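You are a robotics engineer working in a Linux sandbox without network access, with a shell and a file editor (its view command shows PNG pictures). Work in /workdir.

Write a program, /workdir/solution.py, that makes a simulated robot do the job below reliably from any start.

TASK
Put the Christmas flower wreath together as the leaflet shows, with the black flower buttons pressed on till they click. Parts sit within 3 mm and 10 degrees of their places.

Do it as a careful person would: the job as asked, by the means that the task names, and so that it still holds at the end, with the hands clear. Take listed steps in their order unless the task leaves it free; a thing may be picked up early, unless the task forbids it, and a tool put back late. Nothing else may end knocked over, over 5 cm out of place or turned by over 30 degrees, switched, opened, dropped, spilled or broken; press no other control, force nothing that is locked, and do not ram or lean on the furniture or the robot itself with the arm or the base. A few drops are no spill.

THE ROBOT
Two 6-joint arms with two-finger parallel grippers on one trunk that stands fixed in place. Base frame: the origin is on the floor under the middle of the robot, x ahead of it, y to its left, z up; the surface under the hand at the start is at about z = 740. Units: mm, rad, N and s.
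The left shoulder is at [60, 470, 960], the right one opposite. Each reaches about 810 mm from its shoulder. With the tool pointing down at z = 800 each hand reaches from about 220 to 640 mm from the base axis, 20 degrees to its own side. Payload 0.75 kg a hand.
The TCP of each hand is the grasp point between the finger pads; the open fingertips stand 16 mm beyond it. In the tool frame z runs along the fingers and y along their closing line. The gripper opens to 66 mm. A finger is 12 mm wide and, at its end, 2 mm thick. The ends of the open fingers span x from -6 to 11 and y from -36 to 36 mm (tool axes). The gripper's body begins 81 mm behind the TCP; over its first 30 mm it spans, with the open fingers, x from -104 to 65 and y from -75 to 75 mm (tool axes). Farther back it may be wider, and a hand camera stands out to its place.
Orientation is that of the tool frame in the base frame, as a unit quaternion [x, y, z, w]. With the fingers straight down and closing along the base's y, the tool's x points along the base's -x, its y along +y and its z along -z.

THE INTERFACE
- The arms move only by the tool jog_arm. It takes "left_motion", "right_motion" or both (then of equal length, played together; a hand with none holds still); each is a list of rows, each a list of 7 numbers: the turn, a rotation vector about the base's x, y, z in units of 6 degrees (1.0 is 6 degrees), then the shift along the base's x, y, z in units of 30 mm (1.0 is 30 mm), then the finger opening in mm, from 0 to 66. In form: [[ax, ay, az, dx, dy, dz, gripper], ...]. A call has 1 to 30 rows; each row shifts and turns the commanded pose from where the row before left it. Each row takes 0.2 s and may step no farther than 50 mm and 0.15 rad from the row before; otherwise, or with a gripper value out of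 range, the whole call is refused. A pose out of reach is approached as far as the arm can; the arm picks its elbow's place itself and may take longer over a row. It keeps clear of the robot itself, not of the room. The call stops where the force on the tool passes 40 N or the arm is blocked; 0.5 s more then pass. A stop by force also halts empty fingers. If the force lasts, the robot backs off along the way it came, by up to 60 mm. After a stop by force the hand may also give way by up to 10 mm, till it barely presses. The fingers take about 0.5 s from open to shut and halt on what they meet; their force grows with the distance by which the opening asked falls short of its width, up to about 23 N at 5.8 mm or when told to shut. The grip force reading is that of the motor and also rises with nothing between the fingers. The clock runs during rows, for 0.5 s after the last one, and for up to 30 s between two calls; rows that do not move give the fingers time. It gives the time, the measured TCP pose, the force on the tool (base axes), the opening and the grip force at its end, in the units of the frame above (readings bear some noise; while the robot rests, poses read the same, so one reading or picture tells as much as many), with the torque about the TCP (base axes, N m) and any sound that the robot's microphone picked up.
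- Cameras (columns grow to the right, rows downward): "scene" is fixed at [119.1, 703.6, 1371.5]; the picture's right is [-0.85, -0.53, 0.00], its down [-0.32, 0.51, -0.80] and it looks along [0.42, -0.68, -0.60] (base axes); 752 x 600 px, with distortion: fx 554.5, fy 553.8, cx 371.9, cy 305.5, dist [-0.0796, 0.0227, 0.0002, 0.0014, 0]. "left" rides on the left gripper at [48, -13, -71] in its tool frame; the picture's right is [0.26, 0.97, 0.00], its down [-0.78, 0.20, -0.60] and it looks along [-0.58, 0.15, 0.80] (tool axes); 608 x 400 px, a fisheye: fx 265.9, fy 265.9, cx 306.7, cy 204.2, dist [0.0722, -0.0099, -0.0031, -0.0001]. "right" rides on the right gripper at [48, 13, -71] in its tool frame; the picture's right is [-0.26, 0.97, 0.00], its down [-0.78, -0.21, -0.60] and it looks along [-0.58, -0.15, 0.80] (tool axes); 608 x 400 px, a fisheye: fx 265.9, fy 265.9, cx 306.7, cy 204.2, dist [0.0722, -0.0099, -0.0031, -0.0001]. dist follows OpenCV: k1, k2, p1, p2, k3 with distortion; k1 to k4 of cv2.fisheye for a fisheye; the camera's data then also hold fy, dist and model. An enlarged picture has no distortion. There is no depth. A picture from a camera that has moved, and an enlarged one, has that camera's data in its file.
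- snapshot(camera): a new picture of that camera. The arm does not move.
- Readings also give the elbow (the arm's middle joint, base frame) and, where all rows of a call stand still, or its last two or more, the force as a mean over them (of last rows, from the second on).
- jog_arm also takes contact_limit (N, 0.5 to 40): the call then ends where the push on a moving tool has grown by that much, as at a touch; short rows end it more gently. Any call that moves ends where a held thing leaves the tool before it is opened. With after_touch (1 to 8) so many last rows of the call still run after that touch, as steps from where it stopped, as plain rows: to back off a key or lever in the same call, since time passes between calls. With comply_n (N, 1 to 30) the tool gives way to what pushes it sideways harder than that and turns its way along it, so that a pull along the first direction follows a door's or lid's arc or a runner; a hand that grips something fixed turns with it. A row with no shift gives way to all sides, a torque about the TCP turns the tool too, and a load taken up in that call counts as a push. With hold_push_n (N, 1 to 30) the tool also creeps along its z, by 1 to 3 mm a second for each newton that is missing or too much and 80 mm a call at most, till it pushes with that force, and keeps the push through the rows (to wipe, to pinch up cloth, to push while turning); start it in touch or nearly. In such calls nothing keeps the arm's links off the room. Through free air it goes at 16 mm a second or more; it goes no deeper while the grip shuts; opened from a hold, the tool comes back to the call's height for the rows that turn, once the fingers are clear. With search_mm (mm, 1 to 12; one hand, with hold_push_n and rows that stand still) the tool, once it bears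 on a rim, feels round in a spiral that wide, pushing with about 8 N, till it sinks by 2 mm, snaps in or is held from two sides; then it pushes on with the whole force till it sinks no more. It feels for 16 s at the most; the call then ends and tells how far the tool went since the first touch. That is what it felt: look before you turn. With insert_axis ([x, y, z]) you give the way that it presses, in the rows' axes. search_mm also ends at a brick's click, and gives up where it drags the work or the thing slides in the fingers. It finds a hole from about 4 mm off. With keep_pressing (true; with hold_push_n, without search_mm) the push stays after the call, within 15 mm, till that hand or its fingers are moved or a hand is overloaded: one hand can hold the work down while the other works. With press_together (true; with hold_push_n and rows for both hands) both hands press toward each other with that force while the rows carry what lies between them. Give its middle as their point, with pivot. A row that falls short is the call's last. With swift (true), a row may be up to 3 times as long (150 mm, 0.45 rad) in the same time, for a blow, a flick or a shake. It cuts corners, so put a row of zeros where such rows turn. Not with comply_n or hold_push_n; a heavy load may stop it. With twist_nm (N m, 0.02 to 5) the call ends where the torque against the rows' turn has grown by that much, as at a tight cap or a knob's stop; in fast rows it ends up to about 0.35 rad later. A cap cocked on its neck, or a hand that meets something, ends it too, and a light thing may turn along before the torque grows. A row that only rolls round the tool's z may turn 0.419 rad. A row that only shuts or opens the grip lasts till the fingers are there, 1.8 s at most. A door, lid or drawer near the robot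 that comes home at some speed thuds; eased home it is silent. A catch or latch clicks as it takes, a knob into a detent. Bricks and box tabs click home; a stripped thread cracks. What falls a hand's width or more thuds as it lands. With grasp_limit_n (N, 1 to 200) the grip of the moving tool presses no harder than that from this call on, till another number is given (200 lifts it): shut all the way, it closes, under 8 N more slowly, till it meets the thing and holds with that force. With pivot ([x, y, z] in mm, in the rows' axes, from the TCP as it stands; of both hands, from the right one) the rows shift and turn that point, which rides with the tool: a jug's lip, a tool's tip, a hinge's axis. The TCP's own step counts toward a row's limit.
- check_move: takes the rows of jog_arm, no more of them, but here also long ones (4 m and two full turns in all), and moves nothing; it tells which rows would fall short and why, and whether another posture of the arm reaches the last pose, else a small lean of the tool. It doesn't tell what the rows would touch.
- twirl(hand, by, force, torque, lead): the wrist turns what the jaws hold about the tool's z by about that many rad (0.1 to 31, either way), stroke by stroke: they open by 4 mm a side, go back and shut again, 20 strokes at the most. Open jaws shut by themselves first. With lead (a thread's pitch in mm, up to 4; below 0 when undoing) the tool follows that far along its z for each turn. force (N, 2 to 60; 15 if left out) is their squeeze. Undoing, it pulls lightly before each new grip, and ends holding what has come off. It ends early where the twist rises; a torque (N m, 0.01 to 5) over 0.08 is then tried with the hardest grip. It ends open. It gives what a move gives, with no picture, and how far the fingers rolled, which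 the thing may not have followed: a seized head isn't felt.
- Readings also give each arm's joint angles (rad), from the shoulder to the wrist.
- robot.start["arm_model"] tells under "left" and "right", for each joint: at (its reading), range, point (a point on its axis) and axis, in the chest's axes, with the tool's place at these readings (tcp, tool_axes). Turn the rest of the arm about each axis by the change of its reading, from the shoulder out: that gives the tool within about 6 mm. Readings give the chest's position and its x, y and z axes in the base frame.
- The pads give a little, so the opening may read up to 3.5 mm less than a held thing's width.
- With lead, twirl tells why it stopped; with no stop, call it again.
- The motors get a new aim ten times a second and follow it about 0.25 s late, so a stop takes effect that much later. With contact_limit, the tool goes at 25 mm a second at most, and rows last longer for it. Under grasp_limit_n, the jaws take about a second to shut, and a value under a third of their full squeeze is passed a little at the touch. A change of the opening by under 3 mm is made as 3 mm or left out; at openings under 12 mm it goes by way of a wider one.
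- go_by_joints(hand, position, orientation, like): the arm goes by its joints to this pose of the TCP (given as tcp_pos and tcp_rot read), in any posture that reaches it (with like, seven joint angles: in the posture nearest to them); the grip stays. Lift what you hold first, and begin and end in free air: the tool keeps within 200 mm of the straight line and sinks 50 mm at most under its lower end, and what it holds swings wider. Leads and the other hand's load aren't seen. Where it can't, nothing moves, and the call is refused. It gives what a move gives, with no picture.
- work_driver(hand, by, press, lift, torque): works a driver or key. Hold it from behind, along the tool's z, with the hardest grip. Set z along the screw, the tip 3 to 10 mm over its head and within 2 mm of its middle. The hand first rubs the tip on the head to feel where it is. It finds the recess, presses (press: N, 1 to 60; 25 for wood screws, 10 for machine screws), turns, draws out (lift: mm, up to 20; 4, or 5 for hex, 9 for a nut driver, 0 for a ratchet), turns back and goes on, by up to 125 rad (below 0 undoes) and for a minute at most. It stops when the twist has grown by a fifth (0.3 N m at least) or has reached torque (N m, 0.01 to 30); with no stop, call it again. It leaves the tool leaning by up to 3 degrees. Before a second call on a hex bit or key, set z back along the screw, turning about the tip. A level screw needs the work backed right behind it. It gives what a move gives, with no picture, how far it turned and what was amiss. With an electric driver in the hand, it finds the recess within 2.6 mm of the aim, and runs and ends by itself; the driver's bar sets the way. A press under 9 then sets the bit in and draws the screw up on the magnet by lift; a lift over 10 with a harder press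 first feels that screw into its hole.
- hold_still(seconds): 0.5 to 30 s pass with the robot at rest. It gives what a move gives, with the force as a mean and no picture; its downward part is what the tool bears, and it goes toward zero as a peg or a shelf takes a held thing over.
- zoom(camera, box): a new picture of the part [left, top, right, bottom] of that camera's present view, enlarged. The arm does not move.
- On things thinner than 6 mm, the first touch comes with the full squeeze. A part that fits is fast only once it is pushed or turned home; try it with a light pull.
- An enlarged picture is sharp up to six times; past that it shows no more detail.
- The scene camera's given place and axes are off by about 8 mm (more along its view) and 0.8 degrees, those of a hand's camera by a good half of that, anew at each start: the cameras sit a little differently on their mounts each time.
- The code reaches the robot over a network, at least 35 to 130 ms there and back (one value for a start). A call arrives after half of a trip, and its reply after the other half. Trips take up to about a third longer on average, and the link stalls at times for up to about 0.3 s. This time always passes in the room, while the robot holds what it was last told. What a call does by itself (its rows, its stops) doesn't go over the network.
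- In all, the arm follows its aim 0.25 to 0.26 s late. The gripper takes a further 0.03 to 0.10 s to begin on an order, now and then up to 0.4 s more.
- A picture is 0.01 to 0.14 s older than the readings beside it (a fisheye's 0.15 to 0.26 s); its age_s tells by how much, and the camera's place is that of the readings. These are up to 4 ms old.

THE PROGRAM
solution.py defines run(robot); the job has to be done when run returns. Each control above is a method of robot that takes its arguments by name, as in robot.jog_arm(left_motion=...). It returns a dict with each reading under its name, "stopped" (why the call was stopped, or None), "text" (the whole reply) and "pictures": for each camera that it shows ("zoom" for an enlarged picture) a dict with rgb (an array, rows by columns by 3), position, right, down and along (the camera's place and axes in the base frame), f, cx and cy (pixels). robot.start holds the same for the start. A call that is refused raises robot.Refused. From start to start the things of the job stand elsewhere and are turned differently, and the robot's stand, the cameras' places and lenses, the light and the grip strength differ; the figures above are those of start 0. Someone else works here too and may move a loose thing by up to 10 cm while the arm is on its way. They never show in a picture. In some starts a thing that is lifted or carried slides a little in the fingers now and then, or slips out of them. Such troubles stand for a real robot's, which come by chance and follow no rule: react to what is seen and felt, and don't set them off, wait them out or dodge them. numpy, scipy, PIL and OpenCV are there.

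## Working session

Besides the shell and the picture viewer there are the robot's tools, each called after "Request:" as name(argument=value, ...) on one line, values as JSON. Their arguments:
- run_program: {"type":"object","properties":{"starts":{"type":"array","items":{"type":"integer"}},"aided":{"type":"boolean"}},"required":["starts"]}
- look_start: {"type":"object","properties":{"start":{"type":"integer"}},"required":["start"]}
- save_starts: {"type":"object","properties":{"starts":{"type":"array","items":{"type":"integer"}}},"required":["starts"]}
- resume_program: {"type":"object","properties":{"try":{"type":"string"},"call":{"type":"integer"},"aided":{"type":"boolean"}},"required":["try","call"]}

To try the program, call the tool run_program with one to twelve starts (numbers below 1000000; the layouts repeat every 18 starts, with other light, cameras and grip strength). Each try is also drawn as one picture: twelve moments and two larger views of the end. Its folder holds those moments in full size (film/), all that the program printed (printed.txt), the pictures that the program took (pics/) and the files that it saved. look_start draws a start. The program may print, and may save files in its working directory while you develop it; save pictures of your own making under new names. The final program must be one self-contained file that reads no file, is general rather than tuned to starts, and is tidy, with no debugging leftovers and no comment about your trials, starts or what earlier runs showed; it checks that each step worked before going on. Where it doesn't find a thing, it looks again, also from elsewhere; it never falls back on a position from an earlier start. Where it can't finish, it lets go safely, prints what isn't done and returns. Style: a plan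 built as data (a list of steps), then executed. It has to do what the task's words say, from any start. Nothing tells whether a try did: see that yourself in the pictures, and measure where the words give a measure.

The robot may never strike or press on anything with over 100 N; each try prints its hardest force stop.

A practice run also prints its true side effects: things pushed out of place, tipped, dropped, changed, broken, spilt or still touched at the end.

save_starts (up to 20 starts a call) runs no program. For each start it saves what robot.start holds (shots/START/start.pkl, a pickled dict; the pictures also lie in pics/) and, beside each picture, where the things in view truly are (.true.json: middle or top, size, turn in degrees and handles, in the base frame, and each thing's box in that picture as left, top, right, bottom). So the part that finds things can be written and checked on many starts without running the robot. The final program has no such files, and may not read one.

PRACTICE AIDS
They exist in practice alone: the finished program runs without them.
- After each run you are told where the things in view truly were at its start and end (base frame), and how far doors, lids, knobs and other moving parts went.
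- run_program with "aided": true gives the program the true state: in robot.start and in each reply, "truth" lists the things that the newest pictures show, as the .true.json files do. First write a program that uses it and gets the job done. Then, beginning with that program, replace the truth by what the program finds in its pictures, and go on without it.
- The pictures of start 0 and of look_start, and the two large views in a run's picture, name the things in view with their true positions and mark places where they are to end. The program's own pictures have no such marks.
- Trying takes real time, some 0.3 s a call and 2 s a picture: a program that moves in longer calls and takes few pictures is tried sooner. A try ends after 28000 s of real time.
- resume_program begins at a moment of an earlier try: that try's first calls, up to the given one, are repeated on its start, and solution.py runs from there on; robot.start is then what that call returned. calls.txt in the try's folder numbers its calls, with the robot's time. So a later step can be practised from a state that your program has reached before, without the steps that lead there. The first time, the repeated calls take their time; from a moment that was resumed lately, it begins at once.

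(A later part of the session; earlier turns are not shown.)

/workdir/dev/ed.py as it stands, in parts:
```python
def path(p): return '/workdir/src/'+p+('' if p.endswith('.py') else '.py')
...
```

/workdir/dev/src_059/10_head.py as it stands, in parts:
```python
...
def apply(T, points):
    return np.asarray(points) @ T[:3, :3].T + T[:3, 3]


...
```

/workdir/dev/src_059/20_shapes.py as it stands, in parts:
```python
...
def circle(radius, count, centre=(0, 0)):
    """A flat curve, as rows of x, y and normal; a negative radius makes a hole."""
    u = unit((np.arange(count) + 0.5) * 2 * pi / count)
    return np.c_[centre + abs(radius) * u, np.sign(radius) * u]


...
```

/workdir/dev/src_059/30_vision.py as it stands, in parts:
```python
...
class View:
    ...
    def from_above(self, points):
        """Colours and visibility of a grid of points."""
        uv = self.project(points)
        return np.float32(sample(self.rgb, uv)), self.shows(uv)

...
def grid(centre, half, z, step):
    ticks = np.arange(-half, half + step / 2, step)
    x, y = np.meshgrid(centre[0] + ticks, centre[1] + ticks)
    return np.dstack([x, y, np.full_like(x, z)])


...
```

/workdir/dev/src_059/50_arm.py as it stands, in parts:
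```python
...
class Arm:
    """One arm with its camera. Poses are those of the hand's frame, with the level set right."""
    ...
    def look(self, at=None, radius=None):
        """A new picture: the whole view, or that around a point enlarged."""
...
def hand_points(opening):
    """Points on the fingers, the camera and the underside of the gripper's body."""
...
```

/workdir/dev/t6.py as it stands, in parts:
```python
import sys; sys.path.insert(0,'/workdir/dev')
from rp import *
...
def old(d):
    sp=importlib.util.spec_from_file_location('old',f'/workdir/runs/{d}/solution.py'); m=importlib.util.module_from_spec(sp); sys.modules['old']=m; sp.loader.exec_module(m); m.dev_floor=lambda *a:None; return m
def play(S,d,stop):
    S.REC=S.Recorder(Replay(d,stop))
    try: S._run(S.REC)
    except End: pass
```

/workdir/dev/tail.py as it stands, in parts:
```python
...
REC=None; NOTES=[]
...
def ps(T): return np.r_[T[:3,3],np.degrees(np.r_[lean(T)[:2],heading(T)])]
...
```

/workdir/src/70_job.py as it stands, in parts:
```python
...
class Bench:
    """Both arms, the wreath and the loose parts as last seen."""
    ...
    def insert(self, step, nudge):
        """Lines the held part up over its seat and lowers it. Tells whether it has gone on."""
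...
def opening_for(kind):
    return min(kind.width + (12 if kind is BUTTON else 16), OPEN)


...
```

```bash
cd /workdir; cat > dev/t36.py <<'E'
import sys,time; sys.path.insert(0,'/workdir/dev')
from t6 import *
d='061_start942'; S=old(d); S.ECHO=False; ims=[]
cg=S.Bench.choose_grip; look=S.Arm.look; last={}
def look2(self,at=None,radius=None):
    v=look(self,at,radius)
    if at is None: last['v']=v
    return v
S.Arm.look=look2
def cg2(self,part,slants):
    hand,pitch=cg(self,part,slants)
    if part.kind is S.BUTTON and np.linalg.norm(part.T[:2,3]-(413,273))<15 and self.rubble:
        c=part.T[:2,3]; pts=S.grid(c,40,744,0.2); im,seen=last['v'].from_above(pts); im=np.clip(im,0,255).astype(np.uint8)[:,:,::-1].copy()
        def px(p): return tuple(((np.array(p[:2])-pts[0,0,:2])/0.2).round().astype(int).tolist())
        for r in self.rubble: cv2.circle(im,px(r),1,(255,0,255),-1)
        for p in S.apply(hand,S.hand_points(S.opening_for(part.kind))):
            if p[2]<752: cv2.circle(im,px(p),3,(0,0,255),-1)
        im=im[::-1].copy(); cv2.putText(im,str(S.REC.n),(5,20),0,0.7,(255,0,0),2); ims.append(im)
        print(S.REC.n,S.ps(hand),len(self.rubble),self.rubble[0][3])
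    return hand,pitch
S.Bench.choose_grip=cg2
play(S,d,620)
ims=ims[:8]
while len(ims)%4: ims.append(ims[0]*0)
cv2.imwrite('/workdir/pics/t36.png',np.vstack([np.hstack(ims[i:i+4]) for i in range(0,len(ims),4)]))
E
cd /tmp; python3 /workdir/dev/t36.py 2>&1 | grep -v Setback | tail -12; awk -F'[][ ]' '($2>=540&&$2<=565)' /workdir/runs/061_start942/notes.txt | grep -v "found\|ways" | cut -c1-150 | head -30; sed -n 68,125p /workdir/src/40_find.py
```

```text
364 [412.47 273.54 744.76  -0.    -0.   -48.75] 129 749.0599335499782
448 [412.6  273.57 744.47  -0.    -0.    -2.89] 104 748.7667971476526
452 [412.37 273.28 744.1    0.    -0.   -52.07] 126 748.3962792061081
456 [412.64 273.8  744.31  -0.    -0.    -3.85] 85 748.6050485019405
479 [412.67 273.64 744.61  -0.    -0.   -49.05] 113 748.9113348094899
502 [412.48 273.87 744.42  -0.    -0.   -22.65] 120 748.7169314485094
525 [412.16 272.97 744.84   0.    -0.    14.31] 137 749.1434855477762
548 [413.05 273.8  744.09  -0.    -0.   -86.95] 70 748.3925943802882
552 [413.36 273.48 744.08  -0.    -0.   -84.26] 69 748.380721269254
[541 775] ring [381.29 110.93 753.95   0.    -0.19 -72.41] q 0.81 381 marks 190 232 [0.1  0.11 0.19 0.27 0.27 0.11]
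[541 775] REVIEW
[541 775] CHECK flower [-0.1   0.04 -0.14 -0.05  0.05  1.99] 0.90 26
[544 778] ring [383.68 109.76 753.56  -0.12  -0.02 -72.28] q 0.78 200 marks 100 143 [0.11 0.14 0.28 0.44 0.35 0.13]
[544 778] CHECK flower [-0.7  -0.41  1.07 -0.19  0.56  1.76] 0.95 181
[544 778] STEP button None [ 0.  97.5 16.   0.   0.  90. ] 531.82
[544 778] pose cost 0.57 None
[548 782] see [413.12 273.73 739.89  -0.55  -0.55   3.05] 0.70 [0.09 0.1  0.29 0.01 0.01 0.1 ]
[548 782] pose cost 10.52 None
[552 787] see [413.42 273.36 739.88  -0.93  -0.44   5.74] 0.76 [0.09 0.09 0.29 0.01 0.01 0.09]
[552 787] pose cost 8.91 None
[553 791] land [-0.55  0.12  0.83 -4.02  1.89 -4.49] [ 1.99  0.32  2.09  3.27 -8.71  5.26]
[554 791] at grip [ 0.31 -0.   -0.85] [-0.91 -0.61  0.98] 0.62
[555 792] gap 14.90
[560 798] held [ 0.13  0.47 -4.74  0.66 -0.81 90.83] 0.82 gap 14.90
[560 798] ring [382.19 110.33 754.16   0.01  -0.11 -72.03] q 0.81 127 marks 56 70 [0.18 0.17 0.34 0.43 0.49 0.29]
[560 798] CHECK flower [-0.41 -0.56  0.17  0.03  0.56  1.69] 0.94 144
[561 800] land [-1.9   0.48 -2.09 -1.9  10.05 -2.64] [ 1.77  0.37  2.42  1.66 -7.95  3.46]
[562 803] land [-1.61 -0.54 -1.42  4.28  3.56 -4.4 ] [ 1.01  0.56  1.59  0.9  -3.93  2.41]
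[563 806] land [-0.37  0.07 -0.62  0.43  2.43  0.04] [ 0.37  0.34  1.02  2.61 -2.51  0.65]
[565 806] held [ 0.15  0.47 -4.82  0.71 -0.79 90.43] 0.73 gap 14.90
[565 806] ring [382.37 110.63 754.24   0.    -0.07 -72.08] q 0.81 93 marks 29 36 [0.13 0.26 0.3  0.46 0.37 0.14]
[565 806] CHECK flower [-0.29 -0.36  0.19  0.06 -0.02  1.82] 0.94 87
[565 806] misfit [-0.39 -0.28 11.63] [ 0.16  0.05 -0.35]
@dataclass(frozen=True, eq=False)
class Kind:
    name: str
    edges: Callable
    cue: Callable
    least: float            # quality of fit that tells it from other things
    symmetry: int           # 0: round
    discs: tuple            # its shape from above: x and radius of each disc
    height: float
    rests: tuple            # heights of its underside where it may lie, the usual one first
    grips: tuple            # upright poses of the hand on it
    width: float            # between the fingers
    slants: tuple = (0,)    # degrees by which the hand may lean back to reach it
    bore: float = 0         # radius of a hole that the camera can look through
    hover: float = 40       # how far above it the fingertips wait for a close look
    aside: float = 0        # how far beside the usual grip it can also be held
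    tips: tuple = ()        # pitches of the hand, in degrees, to take it lying and to leave it standing

    @property
    def radius(self):
        return max(x + r for x, r in self.discs)

    def posts(self, T):
        levels = [self.height] if T[2, 2] > 0.95 else np.linspace(0, self.height, 8)
        return [(*p[:2], r + 0.5, p[2] + r * norm(T[:2, 2]))
                for x, r in self.discs for p in apply(T, [(x, 0, z) for z in levels])]

    def middle(self, T):
        return apply(T, UP * self.height / 2)

    def bodies(self):
        if self.bore:
            hoop = lathe([(self.bore, 0), (self.bore, self.height), (self.radius, 2), (self.radius, 7)])
            return [np.roll(hoop.reshape(4, -1, 3), k, 1)[:, :4].reshape(-1, 3) for k in range(0, 48, 3)]
        return [lathe([(r, 0), (r, self.height)]) + (x, 0, 0) for x, r in self.discs]

    def tilted(self, T, turn):
        """A pose turned about the part's middle."""
        return pose(*self.middle(T)) @ frame(rot(turn) @ T[:3, :3], 0) @ pose(z=-self.height / 2)

    def turned_over(self, T):
        return T @ frame(np.diag([1, -1, -1]), UP * self.height)

    def settled(self, T, within=0.1):
        """A pose set right where the part nearly stands, lies or stands on its head."""
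        tilt = norm(lean(T)) + 1e-9
        error = wrap(tilt, pi / 2)
        return self.tilted(T, -lean(T) * error / tilt) if abs(error) < within else T

    def is_gripped(self, gap):
        return -4.5 < gap - self.width < (6 if self.aside else 2)

    def turns(self):
        count = self.symmetry or 24
        return [pose(yaw=2 * pi * k / count) for k in range(count)]


LEAF = Kind("leaf pair", leaf_edges, flat_cue, 0.38, 2, ((-24, 14.5), (0, 11), (24, 14.5)), 8, (STAND, TABLE + 2),
```

View /workdir/pics/t36.png

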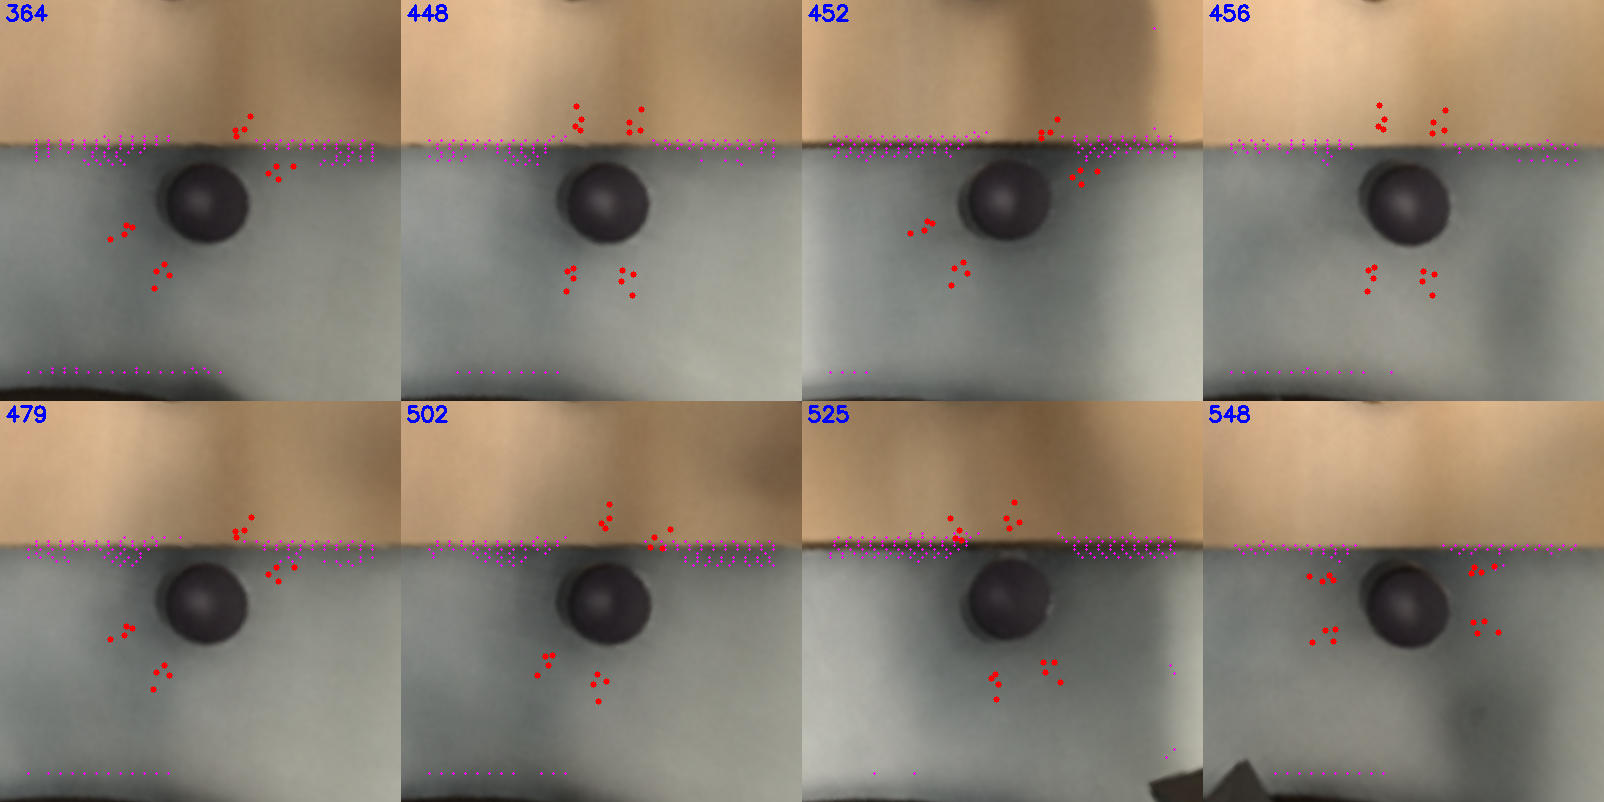

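```bash
cd /workdir; ls; wc -l src/*; grep -n "rubble" src/* | head -40
```

```text
__pycache__
dev
pics
runs
shots
solution.py
src
start0
    97 src/10_head.py
   266 src/20_shapes.py
   144 src/30_vision.py
   370 src/40_find.py
   318 src/50_arm.py
   123 src/60_slide.py
   832 src/70_job.py
  2150 total
src/70_job.py:51:        self.rubble = []        # low things around the part that is being picked
src/70_job.py:350:        points, posts = hand_points(opening), np.array(self.obstacles(but) + (self.rubble if but else []))
src/70_job.py:400:            self.rubble = [(x, y, 0, z + 5) for x, y, z in points[clutter(around, points, sharp=True)[1]][::3]]
src/70_job.py:418:        arm.opening, self.rubble = OPEN, []
src/70_job.py:485:        self.rubble, self.setbacks = [], []
```

```bash
cd /workdir; cat src/70_job.py 2>/dev/null || cat src/70_job*
```

```text
# ---------------------------------------------------------------- the job

@dataclass(frozen=True, eq=False)
class Step:
    kind: Kind
    seat: np.ndarray        # the part's pose on the ring
    entry: float            # height of the peg or cup that it goes over
    colour: str = None


def on_pegs(kind, height, turn=0.0, colours=(None,) * 4):
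    return [Step(kind, pose(yaw=k * pi / 2) @ pose(RING_MIDDLE, 0, height, turn), PEG_HEIGHT, colour)
            for k, colour in enumerate(colours)]


def on_cups(kind, height):
    return [Step(kind, pose(yaw=(k + 0.5) * pi / 2) @ pose(RING_MIDDLE, 0, height), CUP_HEIGHT) for k in range(4)]


# The leaflet's stages in their order; pegs count anticlockwise from the bow.
PLAN = [
    on_pegs(LEAF, 0, radians(50)),
    on_pegs(FLOWER, 8, colours=("pink", "orange", "teal", "yellow")),
    on_pegs(BUTTON, 16),
    on_cups(COLLAR, 0),
    on_cups(CANDLE, 0),
]
SIDE = {LEAF: "left", FLOWER: "left", BUTTON: "left", COLLAR: "right", CANDLE: "right"}
LOOKOUTS = {
    "left": [(430, 380), (570, 300), (540, 120), (340, 200), (520, 560), (330, 540), (680, 200), (680, 450), (400, 0)],
    "right": [(400, -270), (520, -230), (470, -480), (340, -120), (560, -50), (320, -420), (660, -300), (400, 0)],
}
RING_LOOKOUTS = [(460, 20), (350, 100), (540, 100), (520, -100), (350, -80)]
PITCH_RANGE = radians([-42, 33])    # of a hand close above the table
MEETING = (380, 0, 1100)            # where one hand passes a part to the other
NUDGES = [(0, 0), (0, 0), (1.3, 0), (-1.3, 0), (0, 1), (0, -1)]     # of the aim, try by try, to put a part on
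PATIENCE = 16                       # rounds of work that may pass without a part going on


class Bench:
    """Both arms, the wreath and the loose parts as last seen."""

    def __init__(self, robot):
        self.robot = robot
        self.arms = {side: Arm(robot, side) for side in ("left", "right")}
        self.arm = None
        self.wreath, self.parts = Wreath(), []
        self.held = None        # the part in the hand, with its pose in the hand's frame
        self.leaflets = {}      # as each arm sees it
        self.rubble = []        # low things around the part that is being picked
        self.grasp = None       # the hand's pose for the grip that is under way
        self.setbacks = []      # such poses of grips that went wrong
        self.stray = None       # where a part has last been dropped or set down
        self.doubted = []       # steps whose parts did not show when they were to be covered
        self.redone = []        # steps whose parts were found out of place afterwards

    @contextmanager
    def noting_setback(self):
        """Remembers the grip that is under way if it goes wrong, so that another one is tried."""
        try:
            yield
        except Trouble:
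            self.setbacks.append(self.grasp)
            raise

    # Getting about

    def surroundings(self, but=None):
        posts = [post for part in self.parts if part is not but for post in part.kind.posts(part.T)]
        return posts + (self.leaflets[self.arm].posts() if self.arm in self.leaflets else [])

    def obstacles(self, but=None):
        return self.surroundings(but) + ([] if self.wreath.T is None else self.wreath.posts(self.wreath.T))

    def travel(self, goal):
        """Goes to a pose by way of the lowest height that clears everything."""
        arm, start = self.arm, self.arm.pose
        points = hand_points(arm.opening)
        if self.held:
            points = np.vstack([points] + [apply(self.held.T, body[::5]) for body in self.held.kind.bodies()])
        posts = [post for post in self.obstacles() if post[3] > TABLE + 60]
        hang = -min(apply(T, points)[:, 2].min() - T[2, 3] for T in (start, goal))
        for height in TABLE + hang + np.array([55, 80, 100, 125, 160]):
            a, b = (raised(T, max(height - T[2, 3], 0)) for T in (start, goal))
            if min(clearance(apply(T, points), posts) for T in arm.sweep(a, b, 20)) > 18:
                break
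        if not arm.move(a, b, goal):
            dropped = self.held and "left the tool" in str(arm.reply["stopped"])
            raise Trouble(f"the {self.held.kind.name} has slipped out" if dropped else "the arm was stopped on its way")
        arm.renew_aim()

    def park(self):
        self.travel(self.arm.rest)

    def use(self, arm):
        if arm is not self.arm:
            self.park()
            self.arm = arm
            self.find_ring()

    def view_of(self, place, distance=340):
        """A picture of a place, from farther off where the hand needs the room."""
        for extra in range(0, 101, 20):
            goal = self.arm.vantage(np.r_[place[:2], TABLE], distance + extra)
            if clearance(apply(goal, hand_points(OPEN)), self.obstacles()) > 25:
                break
        self.travel(goal)
        return self.past_held(self.arm.look())

    def past_held(self, view):
        return view.without(self.held.kind.bodies(), self.arm.pose @ self.held.T) if self.held else view

    def prepare(self):
        for arm in self.arms.values():
            self.arm = arm
            for y in (arm.shoulder[1], 0.6 * arm.shoulder[1], 0.3 * arm.shoulder[1]):
                self.travel(pose(330, y, 985))
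                if arm.calibrate() > 0.7:
                    break
            else:
                raise Trouble(f"the {arm.side} camera does not show the fingers")
            self.park()
        self.find_ring()
        for side in ("right", "left"):
            self.use(self.arms[side])
            self.leaflets[self.arm] = Leaflet([self.view_of(self.wreath.T[:2, 3] + (90, y)) for y in (-60, 60)])
            self.restock()

    # The ring

    def note_ring(self, found, view):
        self.wreath.T = self.arm.learn_level(found, RING_TOP, view)

    def find_ring(self):
        """Finds the ring from high up; the first time, also its bow."""
        known = self.wreath.T is not None
        places = [self.wreath.T[:2, 3], *RING_LOOKOUTS] if known else RING_LOOKOUTS
        for place in places:
            view = self.view_of(place)
            found = self.wreath.search(view, place, 200)
            if not found:
                continue
            turn = bow_turn(view, found.T)
            if known or turn is not None:
                found.T = found.T @ (np.eye(4) if turn is None else turn)
                self.note_ring(found, view)
                return view
        raise Trouble("the ring is not to be seen")

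    def see_ring(self, view, doubt):
        """Follows the ring in a close view; tells how far it lay from where it was expected."""
        before = self.wreath.T
        found = self.wreath.track(view, doubt)
        if not found:
            return np.inf
        self.note_ring(found, view)
        return apart(before, self.wreath.T)

    def sight_ring(self, places):
        """Looks at places around the ring. Yields each view that shows it, with the hand's and the ring's pose."""
        for place in places:
            view = self.view_of(place, 360)
            found = self.wreath.search(view, self.wreath.T[:2, 3], 120)
            if found:
                self.note_ring(found, view)
                yield view, self.arm.pose, self.wreath.T

    def survey_floor(self):
        """Maps the bare table around the ring from several sides."""
        arm, wreath = self.arm, self.wreath
        centre = wreath.T[:2, 3]
        sides = (130, 2 * pi / 3), (200, 0.3), (130, -2 * pi / 3), (60, pi)
        sights = list(self.sight_ring(centre - r * unit(arm.bearing(centre) + angle) for r, angle in sides))
        if len(sights) < 2:
            raise Trouble("the table around the ring is not to be seen")
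        before = arm.pose
        arm.learn_twist([(hand[:2, 3], ring[:2, 3]) for _, hand, ring in sights])
        wreath.T = arm.pose @ inv(before) @ wreath.T
        level = pose(*wreath.T[:2, 3], RING_TOP, heading(wreath.T))
        floor = Floor(level[:2, 3])
        floor.add_ring(level)
        for extra in range(3, -1, -1):
            for view, _, ring in sights:
                view.T = level @ inv(ring) @ view.T
                floor.add(view.without(wreath.bodies(), level))
            spot = floor.blind_spot(250)
            if spot is None or not extra:
                break
            note('blind',spot)  #DEV
            sights = self.sight_ring([spot])
        floor.close()
        dev_floor(floor,level)  #DEV
        return floor

    def slide_ring(self, grip, slide):
        """Takes the band between the fingers and slides the ring over the table."""
        arm, wreath = self.arm, self.wreath
        arm.opening, self.grasp = OPEN, wreath.T @ grip
        self.travel(raised(self.grasp, 55))
        if self.see_ring(arm.look(), 8) > 20 or not arm.reaches(wreath.T @ grip):
            raise Trouble("the ring has been moved")
        arm.land(wreath.T @ grip, 2)
        arm.grip(SHUT)
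        note('band gap',arm.gap)  #DEV
        if abs(arm.gap - BAND_WIDTH) > 3.5:
            raise Trouble("the fingers missed the ring")
        start, (x, y, turn) = upright(wreath.T), slide
        pieces = int(max(np.hypot(x, y) / 70, abs(turn) / radians(25))) + 1
        lag = np.zeros(6)
        for piece in range(pieces + 1):
            hold = inv(upright(wreath.T)) @ arm.pose
            marks = [start @ pose(k * x, k * y, 0.5, k * turn)
                     for k in np.minimum((piece + np.array([0.33, 0.67, 1])) / pieces, 1)]
            path = [moved(mark @ hold, lag) for mark in marks]
            if not all(map(arm.reaches, path)) or abs(wrap(heading(hold) - heading(grip))) > radians(18):
                break
            arm.move(*path, pace=12)
            wreath.T = arm.pose @ inv(hold)
            note('slid',ps(wreath.T),ps(marks[-1])[[0,1,5]],arm.gap)  #DEV
            found = wreath.track(arm.look(), 8)
            if not found:
                break
            wreath.T = found.T
            lag[:2] = np.clip(lag[:2] + 0.7 * offset(marks[-1], wreath.T)[:2], -6, 6)
            if piece == pieces - 1 and apart(marks[-1], wreath.T) < 3:
                break
        self.let_go(OPEN, 55)
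        if self.see_ring(arm.look(), 8) == np.inf:
            self.find_ring()

    def distance_to(self, step):
        return norm((self.wreath.T @ step.seat)[:2, 3] - self.arm.shoulder[:2])

    def slants_for(self, step):
        """The two least slants of the hand with which the arm reaches a seat."""
        return [slant for slant in step.kind.slants if self.distance_to(step) < seat_reach(slant) + 12][:2]

    def bring_ring(self, steps):
        """Slides and turns the ring until the arm reaches as many of the seats as it can."""
        arm, floor = self.arm, self.survey_floor()
        arms = sorted(self.arms.values(), key=lambda other: other is not arm)
        seats, reach = [step.seat for step in steps], seat_reach(steps[0].kind.slants[0])
        for _ in range(6):
            slides = useful_slides(floor, self.wreath, arm, seats, reach)
            for pitch in BAND_PITCHES[:1] if any(map(self.slants_for, steps)) else BAND_PITCHES:
                if plan := plan_slide(floor, self.wreath, arms, slides, pitch, self.surroundings(), self.setbacks):
                    break
            else:
                return
            mover, grip, slide = plan
            self.use(mover)
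            with self.noting_setback():
                self.slide_ring(grip, slide)
            self.use(arm)

    def next_seat(self, steps):
        """The step to do next, with its seat brought within reach.

        A candle keeps the hand from the band beside it, so all cups are brought near beforehand
        where that can be done, and the farthest is filled first.
        """
        kind = steps[0].kind

        def handy():
            return [step for step in steps if kind.slants[0] in self.slants_for(step)]

        if len(handy()) < (len(steps) if kind is CANDLE else 1):
            self.bring_ring(steps)
        steps = [step for step in steps if self.slants_for(step)]
        if not steps:
            raise Trouble("the ring cannot be brought within reach")
        return (max if kind is CANDLE else min)(steps, key=self.distance_to)

    # Loose parts

    def sight_parts(self, view, kind, place, half, z, askew, lenient=False):
        """The loose parts of a kind around a place; askew: also such as have fallen."""
        count = 30 if kind is BUTTON else 8
        parts = find_parts(view, kind, place, half, z, count, askew, lenient)
        if askew and kind is CANDLE:
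            for T in [part.T for part in parts] + [self.wreath.T @ s.seat for s in self.wreath.done if s.kind is kind]:
                view = view.without(kind.bodies(), T)
            parts += fallen_candles(view.without([BOW], self.wreath.T), place, half)
        return [part for part in parts if not self.is_on_wreath(part, view)]

    def take_stock(self, place, kinds, distance=340, askew=False):
        arm, leaflet = self.arm, self.leaflets[self.arm]
        view = self.view_of(place, distance).without(leaflet.bodies(), leaflet.T)
        for kind in kinds:
            for part in self.sight_parts(view, kind, place, 260, kind.rests[0], askew):
                if norm(part.T[:2, 3] - arm.shoulder[:2]) < FARTHEST:
                    part.side = arm.side
                    if any(step.colour == part.colour for step in self.wreath.done):
                        part.colour = None
                    self.parts = [p for p in self.parts if p.kind is not kind or apart(p.T, part.T) > 22] + [part]

    def restock(self):
        """Looks anew at the parts on this arm's side."""
        side = self.arm.side
        kinds = {step.kind for stage in PLAN for step in stage if step not in self.wreath.done}
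        self.parts = [part for part in self.parts if part.side != side]
        for place in LOOKOUTS[side][:2]:
            self.take_stock(place, [kind for kind in SIDE if kind in kinds and SIDE[kind] == side])

    def is_on_wreath(self, part, view):
        """Whether what was seen is a mounted part, or a cup that looks like a button."""
        kind, eye = part.kind, view.T[:3, 3]
        steps = self.wreath.done + on_cups(CANDLE, 0) if kind is BUTTON else [
            step for step in self.wreath.done if step.kind is kind]
        sight = (kind.middle(part.T) - eye) / norm(kind.middle(part.T) - eye)
        return any(norm(np.cross(kind.middle(self.wreath.T @ step.seat) - eye, sight)) < 20 for step in steps)

    def loose(self, steps):
        return [p for p in self.parts if any(p.kind is s.kind and p.colour in (None, s.colour) for s in steps)]

    def source(self, steps):
        """The loose part to take next for one of the steps; the arms look about where none is known."""
        kind = steps[0].kind
        for side in sorted(LOOKOUTS, key=lambda side: side != SIDE[kind]):
            for place in LOOKOUTS[side]:
                if not self.loose(steps):
< truncated lines 323-486 >
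...   strains = [self.best_pose([hand], OPEN)[1] for hand in hands]
        if min(strains) == np.inf:
            raise Trouble(f"there is no room to set the {kind.name} down")
        rests = [Part(kind, kind.settled(hand @ held.T, pi), held.colour, arm.side) for hand in hands]
        k = np.argmin([strain + self.best_grip(rest, kind.slants)[2] for strain, rest in zip(strains, rests)])
        hand = hands[k]
        note('set down',np.degrees(pitch),ps(hand),ps(rests[k].T))  #DEV
        self.travel(raised(hand, 40))
        arm.land(raised(hand, 8), 2)
        arm.sink(24, 6, 2)
        arm.push(-4)
        self.parts.append(rests[k])
        self.stray = spot
        self.let_go(opening_for(kind), kind.height + 25)

    def meet(self, taker, grip):
        """Closes a hand in on the part that the other one holds out, and grips it.

        Gives the part as that hand holds it, or None.
        """
        kind, T, miss = self.held.kind, self.arm.pose @ self.held.T, np.zeros(6)
        taker.opening, part = OPEN, None
        for distance in (110, 50, 22, 0):
            aim = moved(T @ grip @ pose(z=distance), -miss)
            if not taker.move(aim, pace=12 if part else 25):
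                return None
            miss, view = offset(taker.pose, aim), taker.look()
            if not part:
                level = copy.copy(view)
                level.T = inv(T) @ view.T
                part = next((p for z in (0, -25, 25) for p in find_parts(level, kind, (0, 0), 60, z, 3, True)), None)
                if not part:
                    return None
                T = T @ min((part.T @ turn for turn in kind.turns()), key=lambda T: abs(heading(T)))
            found = refit(kind, T, view, 6, tilt=0.06)
            note('meet',distance,miss[:3],np.degrees(miss[3:]),ps(inv(found.T@grip)@taker.pose),found.quality)  #DEV
            if found.quality < kind.least:
                return None
            T = found.T
        part.T = inv(taker.pose) @ T
        taker.grip(SHUT)
        note('gap',taker.gap)  #DEV
        return part if kind.is_gripped(taker.gap) else None

    def turn_over(self):
        """Passes a flat part to the other hand, which takes it by its face and sets it down."""
        giver, held, kind = self.arm, self.held, self.held.kind
        taker = next(arm for arm in self.arms.values() if arm is not giver)
        tips = np.array([(0, kind.width / 2, 0), (0, -kind.width / 2, 0)])
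        grips = [turn @ grip @ pose(kind.aside, 0, -3) for turn in kind.turns() for grip in kind.grips]
        grips = [grip for grip in grips if norm(apply(held.T @ grip, tips)[:, None] - tips, axis=2).min() > 17]
        level = pose(*MEETING, np.sign(giver.shoulder[1]) * pi / 2, pi / 2)
        offers = [level @ pose(yaw=k * pi / 12) for k in range(24)]
        _, k, j = min((max(giver.winding(offer), taker.winding(offer @ held.T @ grip)), k, j)
                      for k, offer in enumerate(offers) for j, grip in enumerate(grips))
        self.travel(offers[k])
        taken = self.meet(taker, grips[j])
        idle = giver if taken else taker
        idle.grip(OPEN)
        idle.move(idle.pose @ pose(z=80), idle.rest)
        if not taken:
            raise Trouble(f"the {kind.name} was not passed on")
        self.arm, self.held = taker, taken
        self.find_ring()
        self.set_down()

    # Mounting

    def hand_at(self, step):
        """The hand's poses that put the held part on a seat."""
        return [self.wreath.T @ step.seat @ turn @ inv(self.held.T) for turn in step.kind.turns()]

    def observe(self, doubt, whole=True):
        """Measures the held part and the ring. Gives the view, if the ring is where it was expected."""
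        view = self.arm.look()
        self.see_held(view, whole)
        view = self.past_held(view)
        return view if self.see_ring(view, doubt) < 15 else None

    def observe_seat(self, step, doubt):
        """Observes from above a seat, and makes sure that the part which is to be covered is still there."""
        view = self.observe(doubt)
        for base in self.wreath.uncovered() if view else ():
            if apart(base.seat, step.seat) < 1 and self.doubted.count(base) < 2:
                if not self.is_seated(base, view, half_hidden=True):
                    self.doubted.append(base)
                    raise Trouble(f"the {base.kind.name} does not show under the {step.kind.name}")
        return view

    def insert(self, step, nudge):
        """Lines the held part up over its seat and lowers it. Tells whether it has gone on."""
        arm, kind = self.arm, step.kind
        rise = step.entry - step.seat[2, 3]

        def goal():
            return min(self.hand_at(step), key=lambda T: norm(offset(T, arm.pose)[3:])) @ pose(*nudge)

        def misfit():
            error = offset(arm.pose @ self.held.T, goal() @ self.held.T)
            note('misfit',rot(-UP*heading(arm.pose))@error[:3],np.degrees(error[3:]))  #DEV
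            return error

        for attempt in range(4):
            arm.land(raised(goal(), rise + 4), 0.6, self.held.T[:3, 3])
            if not self.observe_seat(step, 1):
                return False
            error = misfit()
            if norm(error[:2]) < 0.8 + 0.2 * attempt and norm(error[3:]) < 0.04:
                break
        else:
            return False
        arm.sounds.clear()
        arm.sink(error[2] + (-2 if kind is BUTTON else 2), 9, 6)
        self.observe(1, whole=False)
        error = misfit()
        if norm(error[:2]) < 3 and error[2] < 5.5:
            return True
        arm.move(raised(goal(), rise + 8), pace=6)
        return False

    def place(self, step):
        """Puts the held part on its seat, lets go of it and checks that it sits."""
        kind = step.kind
        for attempt, nudge in enumerate(NUDGES):
            hand, strain = self.best_pose(self.hand_at(step), kind.width + 8)
            if strain == np.inf:
                raise Trouble("the seat is out of reach")
            self.travel(raised(hand, step.entry - step.seat[2, 3] + 32 + 25 * (attempt % 3)))
            if not self.observe_seat(step, 6):
                self.find_ring()
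            elif self.insert(step, nudge):
                break
        else:
            raise Trouble(f"the {kind.name} does not go on")
        if kind is BUTTON:
            self.press(26)
        self.let_go(kind.width + 10, max(35, kind.height - kind.grips[0][2, 3] + 12))
        if kind is BUTTON:
            self.click_home(step)
        self.check(step)

    def has_clicked(self):
        return self.arm.sounds[-1:] not in ([], ["pop"])

    def press(self, most):
        """Presses down harder and harder, up to a force, until it clicks; then takes the push back."""
        arm, depth = self.arm, 0
        while depth < 60 and not self.has_clicked():
            force = arm.push(2.5)
            depth += 2.5
            note('push',depth,force,ps(arm.pose))  #DEV
            if force > most or arm.reply["stopped"]:
                break
        if not arm.reply["stopped"]:
            arm.push(-depth)

    def click_home(self, step):
        """Presses with shut fingertips on a button that sits on its peg and has not clicked."""
        arm = self.arm
        for _ in range(3):
            if self.has_clicked():
                return
            arm.grip(SHUT)
            self.see_ring(arm.look(), 1.5)
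            top = apply(self.wreath.T @ step.seat, UP * (BUTTON.height + 6))
            arm.land(pose(*top, heading(arm.pose)), 0.8)
            self.press(34)
            self.let_go(opening_for(BUTTON), 30)

    def is_seated(self, step, view, half_hidden=False):
        kind, seat = step.kind, self.wreath.T @ step.seat
        found = refit(kind, seat, view, 3)
        error = offset(found.T, seat)
        note('CHECK',step.kind.name,ps(inv(seat)@found.T),found.quality,round(found.support))  #DEV
        quality, support = (0.3, 10) if half_hidden else (kind.least, 30)
        seen = found.quality > quality and found.support > support
        sunk = abs(error[2]) < (6.5 if kind is CANDLE else 2.8)
        return seen and sunk and norm(error[:2]) < 2.8 and norm(error[3:]) < radians(8)

    def inspect(self, step):
        """Looks closely at a seat, if need be from several sides, for its part sitting there."""
        for shift in (0, 40, -40):
            seat = (self.wreath.T @ step.seat)[:2, 3]
            view = self.view_of(seat + shift * unit(self.arm.bearing(seat) + 2), 205)
            if self.see_ring(view, 6) == np.inf:
                self.find_ring()
            elif self.is_seated(step, view):
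                return True
        return False

    def take_back(self, step):
        self.wreath.done.remove(step)
        self.stray = (self.wreath.T @ step.seat)[:2, 3]
        raise Trouble(f"the {step.kind.name} does not sit in its place")

    def check(self, step):
        """Counts a step as done if its part has clicked home, or is seen to sit in its place."""
        self.wreath.done.append(step)
        if step.kind is BUTTON:
            seated = self.has_clicked()
        else:
            view = self.arm.look()
            seated = self.see_ring(view, 1.5) < np.inf and self.is_seated(step, view) or self.inspect(step)
        if not seated:
            self.take_back(step)
        self.stray, self.setbacks = None, []

    def review(self):
        """Makes sure that the parts which lie open on the wreath still sit in their places."""
        steps = [step for step in self.wreath.uncovered() if step.kind is not BUTTON and self.redone.count(step) < 2]
        if not steps:
            return
        view = self.view_of(self.wreath.T[:2, 3], 250)
        if self.see_ring(view, 8) == np.inf:
            view = self.find_ring()
        note('REVIEW')  #DEV
        for step in [step for step in steps if not self.is_seated(step, view)]:
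            if not self.inspect(step):
                self.redone.append(step)
                self.take_back(step)

    # The course of the work

    def advance(self, todo):
        """Mounts one of the parts that are still to go on, or lays it better for that."""
        self.use(self.arms[self.source(todo).side])
        step = self.next_seat([step for step in todo if any(p.side == self.arm.side for p in self.loose([step]))])
        note('STEP',step.kind.name,step.colour,ps(step.seat),self.distance_to(step))  #DEV
        part = self.source([step])
        with self.noting_setback():
            pitch = self.pick(part, step)
        if pitch is not None:
            self.set_down(pitch)
        elif part.face_down:
            self.turn_over()
        else:
            self.place(step)

    def empty_hand(self):
        arm = self.arm
        if self.held and arm.gap > 5:
            arm.move(raised(arm.pose, 40), pace=8)
            try:
                self.set_down()
            except Trouble as trouble:
                note('TROUBLE in set_down',trouble)  #DEV
                if arm.gap > 5:
                    arm.sink(arm.pose[2, 3] - TABLE, 5, 5)
        if self.held:
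            self.stray = arm.pose[:2, 3]
        self.let_go(min(max(arm.opening, arm.gap + 14), OPEN), 40 * (arm.pose[2, 3] < TABLE + 120))

    def recover(self, kind):
        """After a setback: frees the hand and looks at everything anew."""
        self.empty_hand()
        self.find_ring()
        self.restock()
        if self.stray is not None:
            self.take_stock(self.stray, [kind], 260, askew=True)
        self.review()

    def withdraw(self):
        """Leaves both hands empty and clear of the work."""
        try:
            self.empty_hand()
            self.park()
        except (Trouble, self.robot.Refused) as trouble:
            print(f"The {self.arm.side} arm is not parked, because {trouble}.")

    def due(self, plan):
        """The steps still to do in the first stage that is not complete."""
        missing = ([step for step in stage if step not in self.wreath.done] for stage in plan)
        return next(filter(None, missing), [])

    def work_through(self, plan):
        most, idle, trouble = 0, 0, None
        while todo := self.due(plan):
            if idle == PATIENCE:
                raise trouble or Trouble(f"the {todo[0].kind.name} will not stand up")
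            try:
                if trouble:
                    self.recover(todo[0].kind)
                trouble = None
                self.advance(todo)
                if all(step in self.wreath.done for step in todo):
                    self.review()
            except Trouble as setback:
                note('TROUBLE',setback)  #DEV
                print(f"Setback: {setback}.")
                trouble = setback
            idle = 0 if len(self.wreath.done) > most else idle + 1
            most = max(most, len(self.wreath.done))


def grip_choices(part, slants):
    """Sets of hand poses on a part, the best first, each with the pitch to set the part down with.

    A pitch of None means that the part can be taken on from that grip. A part that is far off or
    hemmed in is first brought to a free spot. A round one that lies, or stands on its head, is
    tipped up a quarter turn at a time.
    """
    kind = part.kind
    T, slants = (raised(kind.turned_over(part.T), -0.5), (0,)) if part.face_down else (part.T, slants)

    def standing(*pitches):
        return [T @ turn @ grip @ pose(z=6, pitch=pitch) @ pose(z=-6)
                for turn in kind.turns() for grip in kind.grips for pitch in pitches]

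    def tipped(yaws, pitch):
        waist = apply(T, UP * max(6, kind.grips[0][2, 3]))
        return [pose(*waist, yaw, radians(pitch)) @ pose(z=6 - kind.radius) for yaw in yaws]

    if kind.symmetry or T[2, 2] > 0.7:
        yield standing(*-radians(slants)), None
        yield [hand @ pose(x) for hand in standing(0) for x in {-kind.aside, kind.aside}], 0
        for pitch in radians([-15, -30, -42]):
            yield standing(pitch), pitch
        return
    head = np.arctan2(T[1, 2], T[0, 2])
    fore, back = ([head], [head + pi]) if T[2, 2] > -0.7 else [np.arange(24) * pi / 12] * 2
    for taken, left in kind.tips:
        yield tipped(fore if taken > left else back, taken), radians(left)
    for pitch in (0, -15, 15, -30, 30, -42):
        yield tipped([*fore, *back], pitch), radians(pitch)


def seat_reach(slant):
    return 548 + WRIST[2] * np.sin(radians(slant))


def opening_for(kind):
    return min(kind.width + (12 if kind is BUTTON else 16), OPEN)


def run(robot):
    bench = Bench(robot)
    try:
        bench.prepare()
        bench.work_through(PLAN)
    except (Trouble, robot.Refused) as trouble:
        print(f"Stopped, because {trouble}.")
    bench.withdraw()
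    missing = [step for stage in PLAN for step in stage if step not in bench.wreath.done]
    for step in missing:
        print(f"Not mounted: {step.colour or 'a'} {step.kind.name}")
    if not missing:
        print("The wreath is complete.")
```

```bash
cd /workdir; sed -n 320,490p src/70_job.py
```

```text
        for side in sorted(LOOKOUTS, key=lambda side: side != SIDE[kind]):
            for place in LOOKOUTS[side]:
                if not self.loose(steps):
                    self.use(self.arms[side])
                    self.take_stock(place, [kind], askew=True)
        if not self.loose(steps):
            raise Trouble(f"no loose {kind.name} is to be seen")

        def rank(part):
            near = self.arms[part.side].shoulder[:2] if self.stray is None else self.stray
            in_the_way = apart(part.T, self.wreath.T) < RING_OUTER + kind.radius
            return self.setbacks_with(part) - 3 * in_the_way, norm(part.T[:2, 3] - near)
        return min(self.loose(steps), key=rank)

    def setbacks_with(self, part):
        return sum(apart(pose(*part.kind.middle(part.T)), grasp) < 35 for grasp in self.setbacks)

    def strain(self, T, points, posts, taking):
        """How awkward a hand pose is: infinite where it is out of reach, collides or has failed twice."""
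        arm, now = self.arm, self.arm.pose
        if not arm.reaches(T, FULL_REACH - 4):
            return np.inf
        room = clearance(apply(T, points), posts[norm(posts[:, :2] - T[:2, 3], axis=1) < 220])
        turning = abs(arm.roll(T)) + 6 * norm(lean(T)) + 2 * norm(offset(T, now)[3:]) * (apart(T, now) < 60)
        stretching = max(0, arm.stretch(T) - 545) / 12 + 8 * max(0, 0.6 - arm.wrist(T)[0])
        tried = taking * sum(apart(T, grasp) < 12 and norm(offset(T, grasp)[3:]) < 0.2 for grasp in self.setbacks)
        return np.inf if room < -1 or tried > 1 else 2 * max(0, 6 - room) + turning + stretching + 4 * tried

    def best_pose(self, poses, opening, but=None):
        """Of several hand poses the least awkward one, with its strain; but: the part to be taken."""
        points, posts = hand_points(opening), np.array(self.obstacles(but) + (self.rubble if but else []))
        strains = [self.strain(T, points, posts, bool(but)) for T in poses]
        return poses[np.argmin(strains)], min(strains)

    def best_grip(self, part, slants):
        """A hand pose on a part, the pitch to set it down with if it has to be laid anew, and the strain."""
        for rank, (grips, pitch) in enumerate(grip_choices(part, slants)):
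            hand, strain = self.best_pose(grips, opening_for(part.kind), part)
            if strain < np.inf:
                return hand, pitch, strain + 5 * rank
        return None, None, 1000

    def choose_grip(self, part, slants):
        hand, pitch, _ = self.best_grip(part, slants)
        note('pose cost',_,pitch)  #DEV
        self.grasp = pose(*part.kind.middle(part.T)) if hand is None else hand
        if hand is None:
            raise Trouble(f"the {part.kind.name} is out of reach")
        return hand, pitch

    def close_view(self, kind, T):
        return self.arm.look(kind.middle(T), 20) if kind is BUTTON else self.arm.look()

    def see_part(self, part):
        """Finds a part anew near its last place, and what lies around it."""
        arm, kind, view = self.arm, part.kind, self.arm.look()
        place = kind.middle(part.T)
        for askew, z in product((False, True), (place[2] - kind.height / 2, *kind.rests)):
            near = self.sight_parts(view, kind, place, 25, z, askew, lenient=askew)
            if near:
                break
        else:
            raise Trouble(f"the {kind.name} is not where it was")
        nearest = min(near, key=lambda other: norm(kind.middle(other.T)[:2] - place[:2]))
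        T, part.colour = nearest.T, nearest.colour
        if kind is BUTTON:
            found = button_pose(self.close_view(kind, T), kind.middle(T))
        else:
            leaning = [kind.tilted(T, np.r_[0.22 * u, 0]) for u in unit(np.arange(6) * pi / 3)]
            found = refit_or(kind, T, leaning, view, 6, whole=T[2, 2] < 0.7)
        note('see',ps(found.T),found.quality,found.doubt)  #DEV
        if found.quality < kind.least:
            raise Trouble(f"what looked like a {kind.name} is none")
        on_stand = kind is not BUTTON and abs(found.T[2, 3] - kind.rests[0]) < 6 and norm(lean(found.T)) < 0.06
        if on_stand and kind.symmetry:
            found.T = arm.learn_level(found, STAND, view)
        part.T = kind.settled(found.T)
        if not on_stand:
            points = grid(kind.middle(part.T), kind.width / 2 + 28, kind.middle(part.T)[2] - 4, 0.8)
            around = view.without([body * (1.1, 1.1, 1) for body in kind.bodies()], part.T)
            self.rubble = [(x, y, 0, z + 5) for x, y, z in points[clutter(around, points, sharp=True)[1]][::3]]

    def see_held(self, view, whole=True):
        """Measures how the held part sits in the hand, where it may have slid or turned."""
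        arm, held, kind = self.arm, self.held, self.held.kind
        if kind is BUTTON:
            view = self.close_view(BUTTON, arm.pose @ held.T)
        slid = [arm.pose @ pose(x, 0, z, pitch=pitch) @ held.T
                for x, z in ((0, 0), (0, -6), (5, -3), (-5, -3)) for pitch in (0, -0.25, 0.25)]
        found = refit_or(kind, arm.pose @ held.T, slid, view, 2, whole)
        note('held',ps(inv(arm.pose)@found.T),found.quality,'gap',arm.gap)  #DEV
        if found.quality < kind.least or arm.gap < 5:
            raise Trouble(f"the {kind.name} is not in the hand")
        held.T = inv(arm.pose) @ found.T

    def pick(self, part, step):
        """Picks a part up for a step. Gives the pitch to set it down with, if it has to be laid anew."""
        arm, kind, slants = self.arm, part.kind, self.slants_for(step)
        arm.opening, self.rubble = OPEN, []
        hand, pitch = self.choose_grip(part, slants)

        def hover():
            rise = kind.middle(part.T)[2] + kind.height / 2 + kind.hover - hand[2, 3]
            back = hand @ pose(z=rise / hand[2, 2])
            return back if arm.reaches(back) else raised(hand, rise)

        for _ in range(3):
            self.travel(hover())
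            self.see_part(part)
            if part.colour not in (None, step.colour):
                raise Trouble(f"what looked like the {step.colour} flower is {part.colour}")
            hand, pitch = self.choose_grip(part, slants)
            if apart(hover(), arm.pose) < 14 and norm(offset(hand, arm.pose)[3:]) < 0.4:
                break
        grip, arm.opening = inv(part.T) @ hand, opening_for(kind)
        for _ in range(3):
            arm.land(part.T @ grip, 1.2)
            beside = [pose(*2.5 * u) @ part.T for u in unit(np.arange(6) * pi / 3)]
            found = refit_or(kind, part.T, beside, self.close_view(kind, part.T), 3, whole=part.T[2, 2] < 0.7)
            error = offset(found.T @ grip, arm.pose)
            note('at grip',error[:3],np.degrees(error[3:]),found.quality)  #DEV
            if found.quality < kind.least * 0.9:
                if self.setbacks_with(part):
                    break       # it may be hidden from here: the grip will tell
                raise Trouble(f"the {kind.name} is not between the fingers")
            part.T = kind.settled(found.T)
            if norm(error[:2]) < 2 and abs(error[2]) < 1.5:
                break
        arm.grip(SHUT)
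        note('gap',arm.gap)  #DEV
        if not kind.is_gripped(arm.gap):
            raise Trouble(f"the fingers missed the {kind.name}")
        self.parts.remove(part)
        self.held = Part(kind, inv(arm.pose) @ part.T, part.colour)
        arm.move(raised(arm.pose, 20), raised(arm.pose, 35), pace=8)
        return pitch

    def let_go(self, opening, rise):
        self.arm.grip(opening)
        self.held = None
        self.arm.move(raised(self.arm.pose, rise), pace=12)

    def free_spot(self):
        """A bare place on the table, on the outer side of this arm's board."""
        outward = np.sign(self.arm.shoulder[1])
        floor = Floor((440, outward * 580))
        for x in (570, 460, 350):
            floor.add(self.view_of((x, outward * 580), 300))
        floor.close()
        spots = np.add.outer(np.arange(370, 521, 10), 1j * outward * np.arange(400, 671, 10)).ravel()
        worth = np.minimum(floor.room(spots), 80) - abs(spots - complex(420, outward * 520)) / 10
        dev_floor(floor,None)  #DEV
        note('spot',spots[worth.argmax()],floor.room(spots)[worth.argmax()])  #DEV
        return np.array([spots[worth.argmax()].real, spots[worth.argmax()].imag])

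    def set_down(self, pitch=None):
        """Puts the held part on the table with the hand at that pitch, or else upright."""
        arm, held, kind = self.arm, self.held, self.held.kind
        spot = self.free_spot()
        if pitch is None:
            pitch = -np.arctan2(held.T[0, 2], held.T[2, 2])
            pitch = pitch if kind is CANDLE else np.clip(wrap(pitch, pi), *PITCH_RANGE)
        tilted = pose(pitch=pitch) @ held.T
        middle, bottom = kind.middle(tilted), apply(tilted, np.vstack(kind.bodies()))[:, 2].min()
        hands = [pose(*spot, TABLE, k * pi / 12) @ pose(-middle[0], -middle[1], -bottom, 0, pitch) for k in range(24)]
        self.rubble, self.setbacks = [], []
        strains = [self.best_pose([hand], OPEN)[1] for hand in hands]
        if min(strains) == np.inf:
            raise Trouble(f"there is no room to set the {kind.name} down")
        rests = [Part(kind, kind.settled(hand @ held.T, pi), held.colour, arm.side) for hand in hands]
        k = np.argmin([strain + self.best_grip(rest, kind.slants)[2] for strain, rest in zip(strains, rests)])
```

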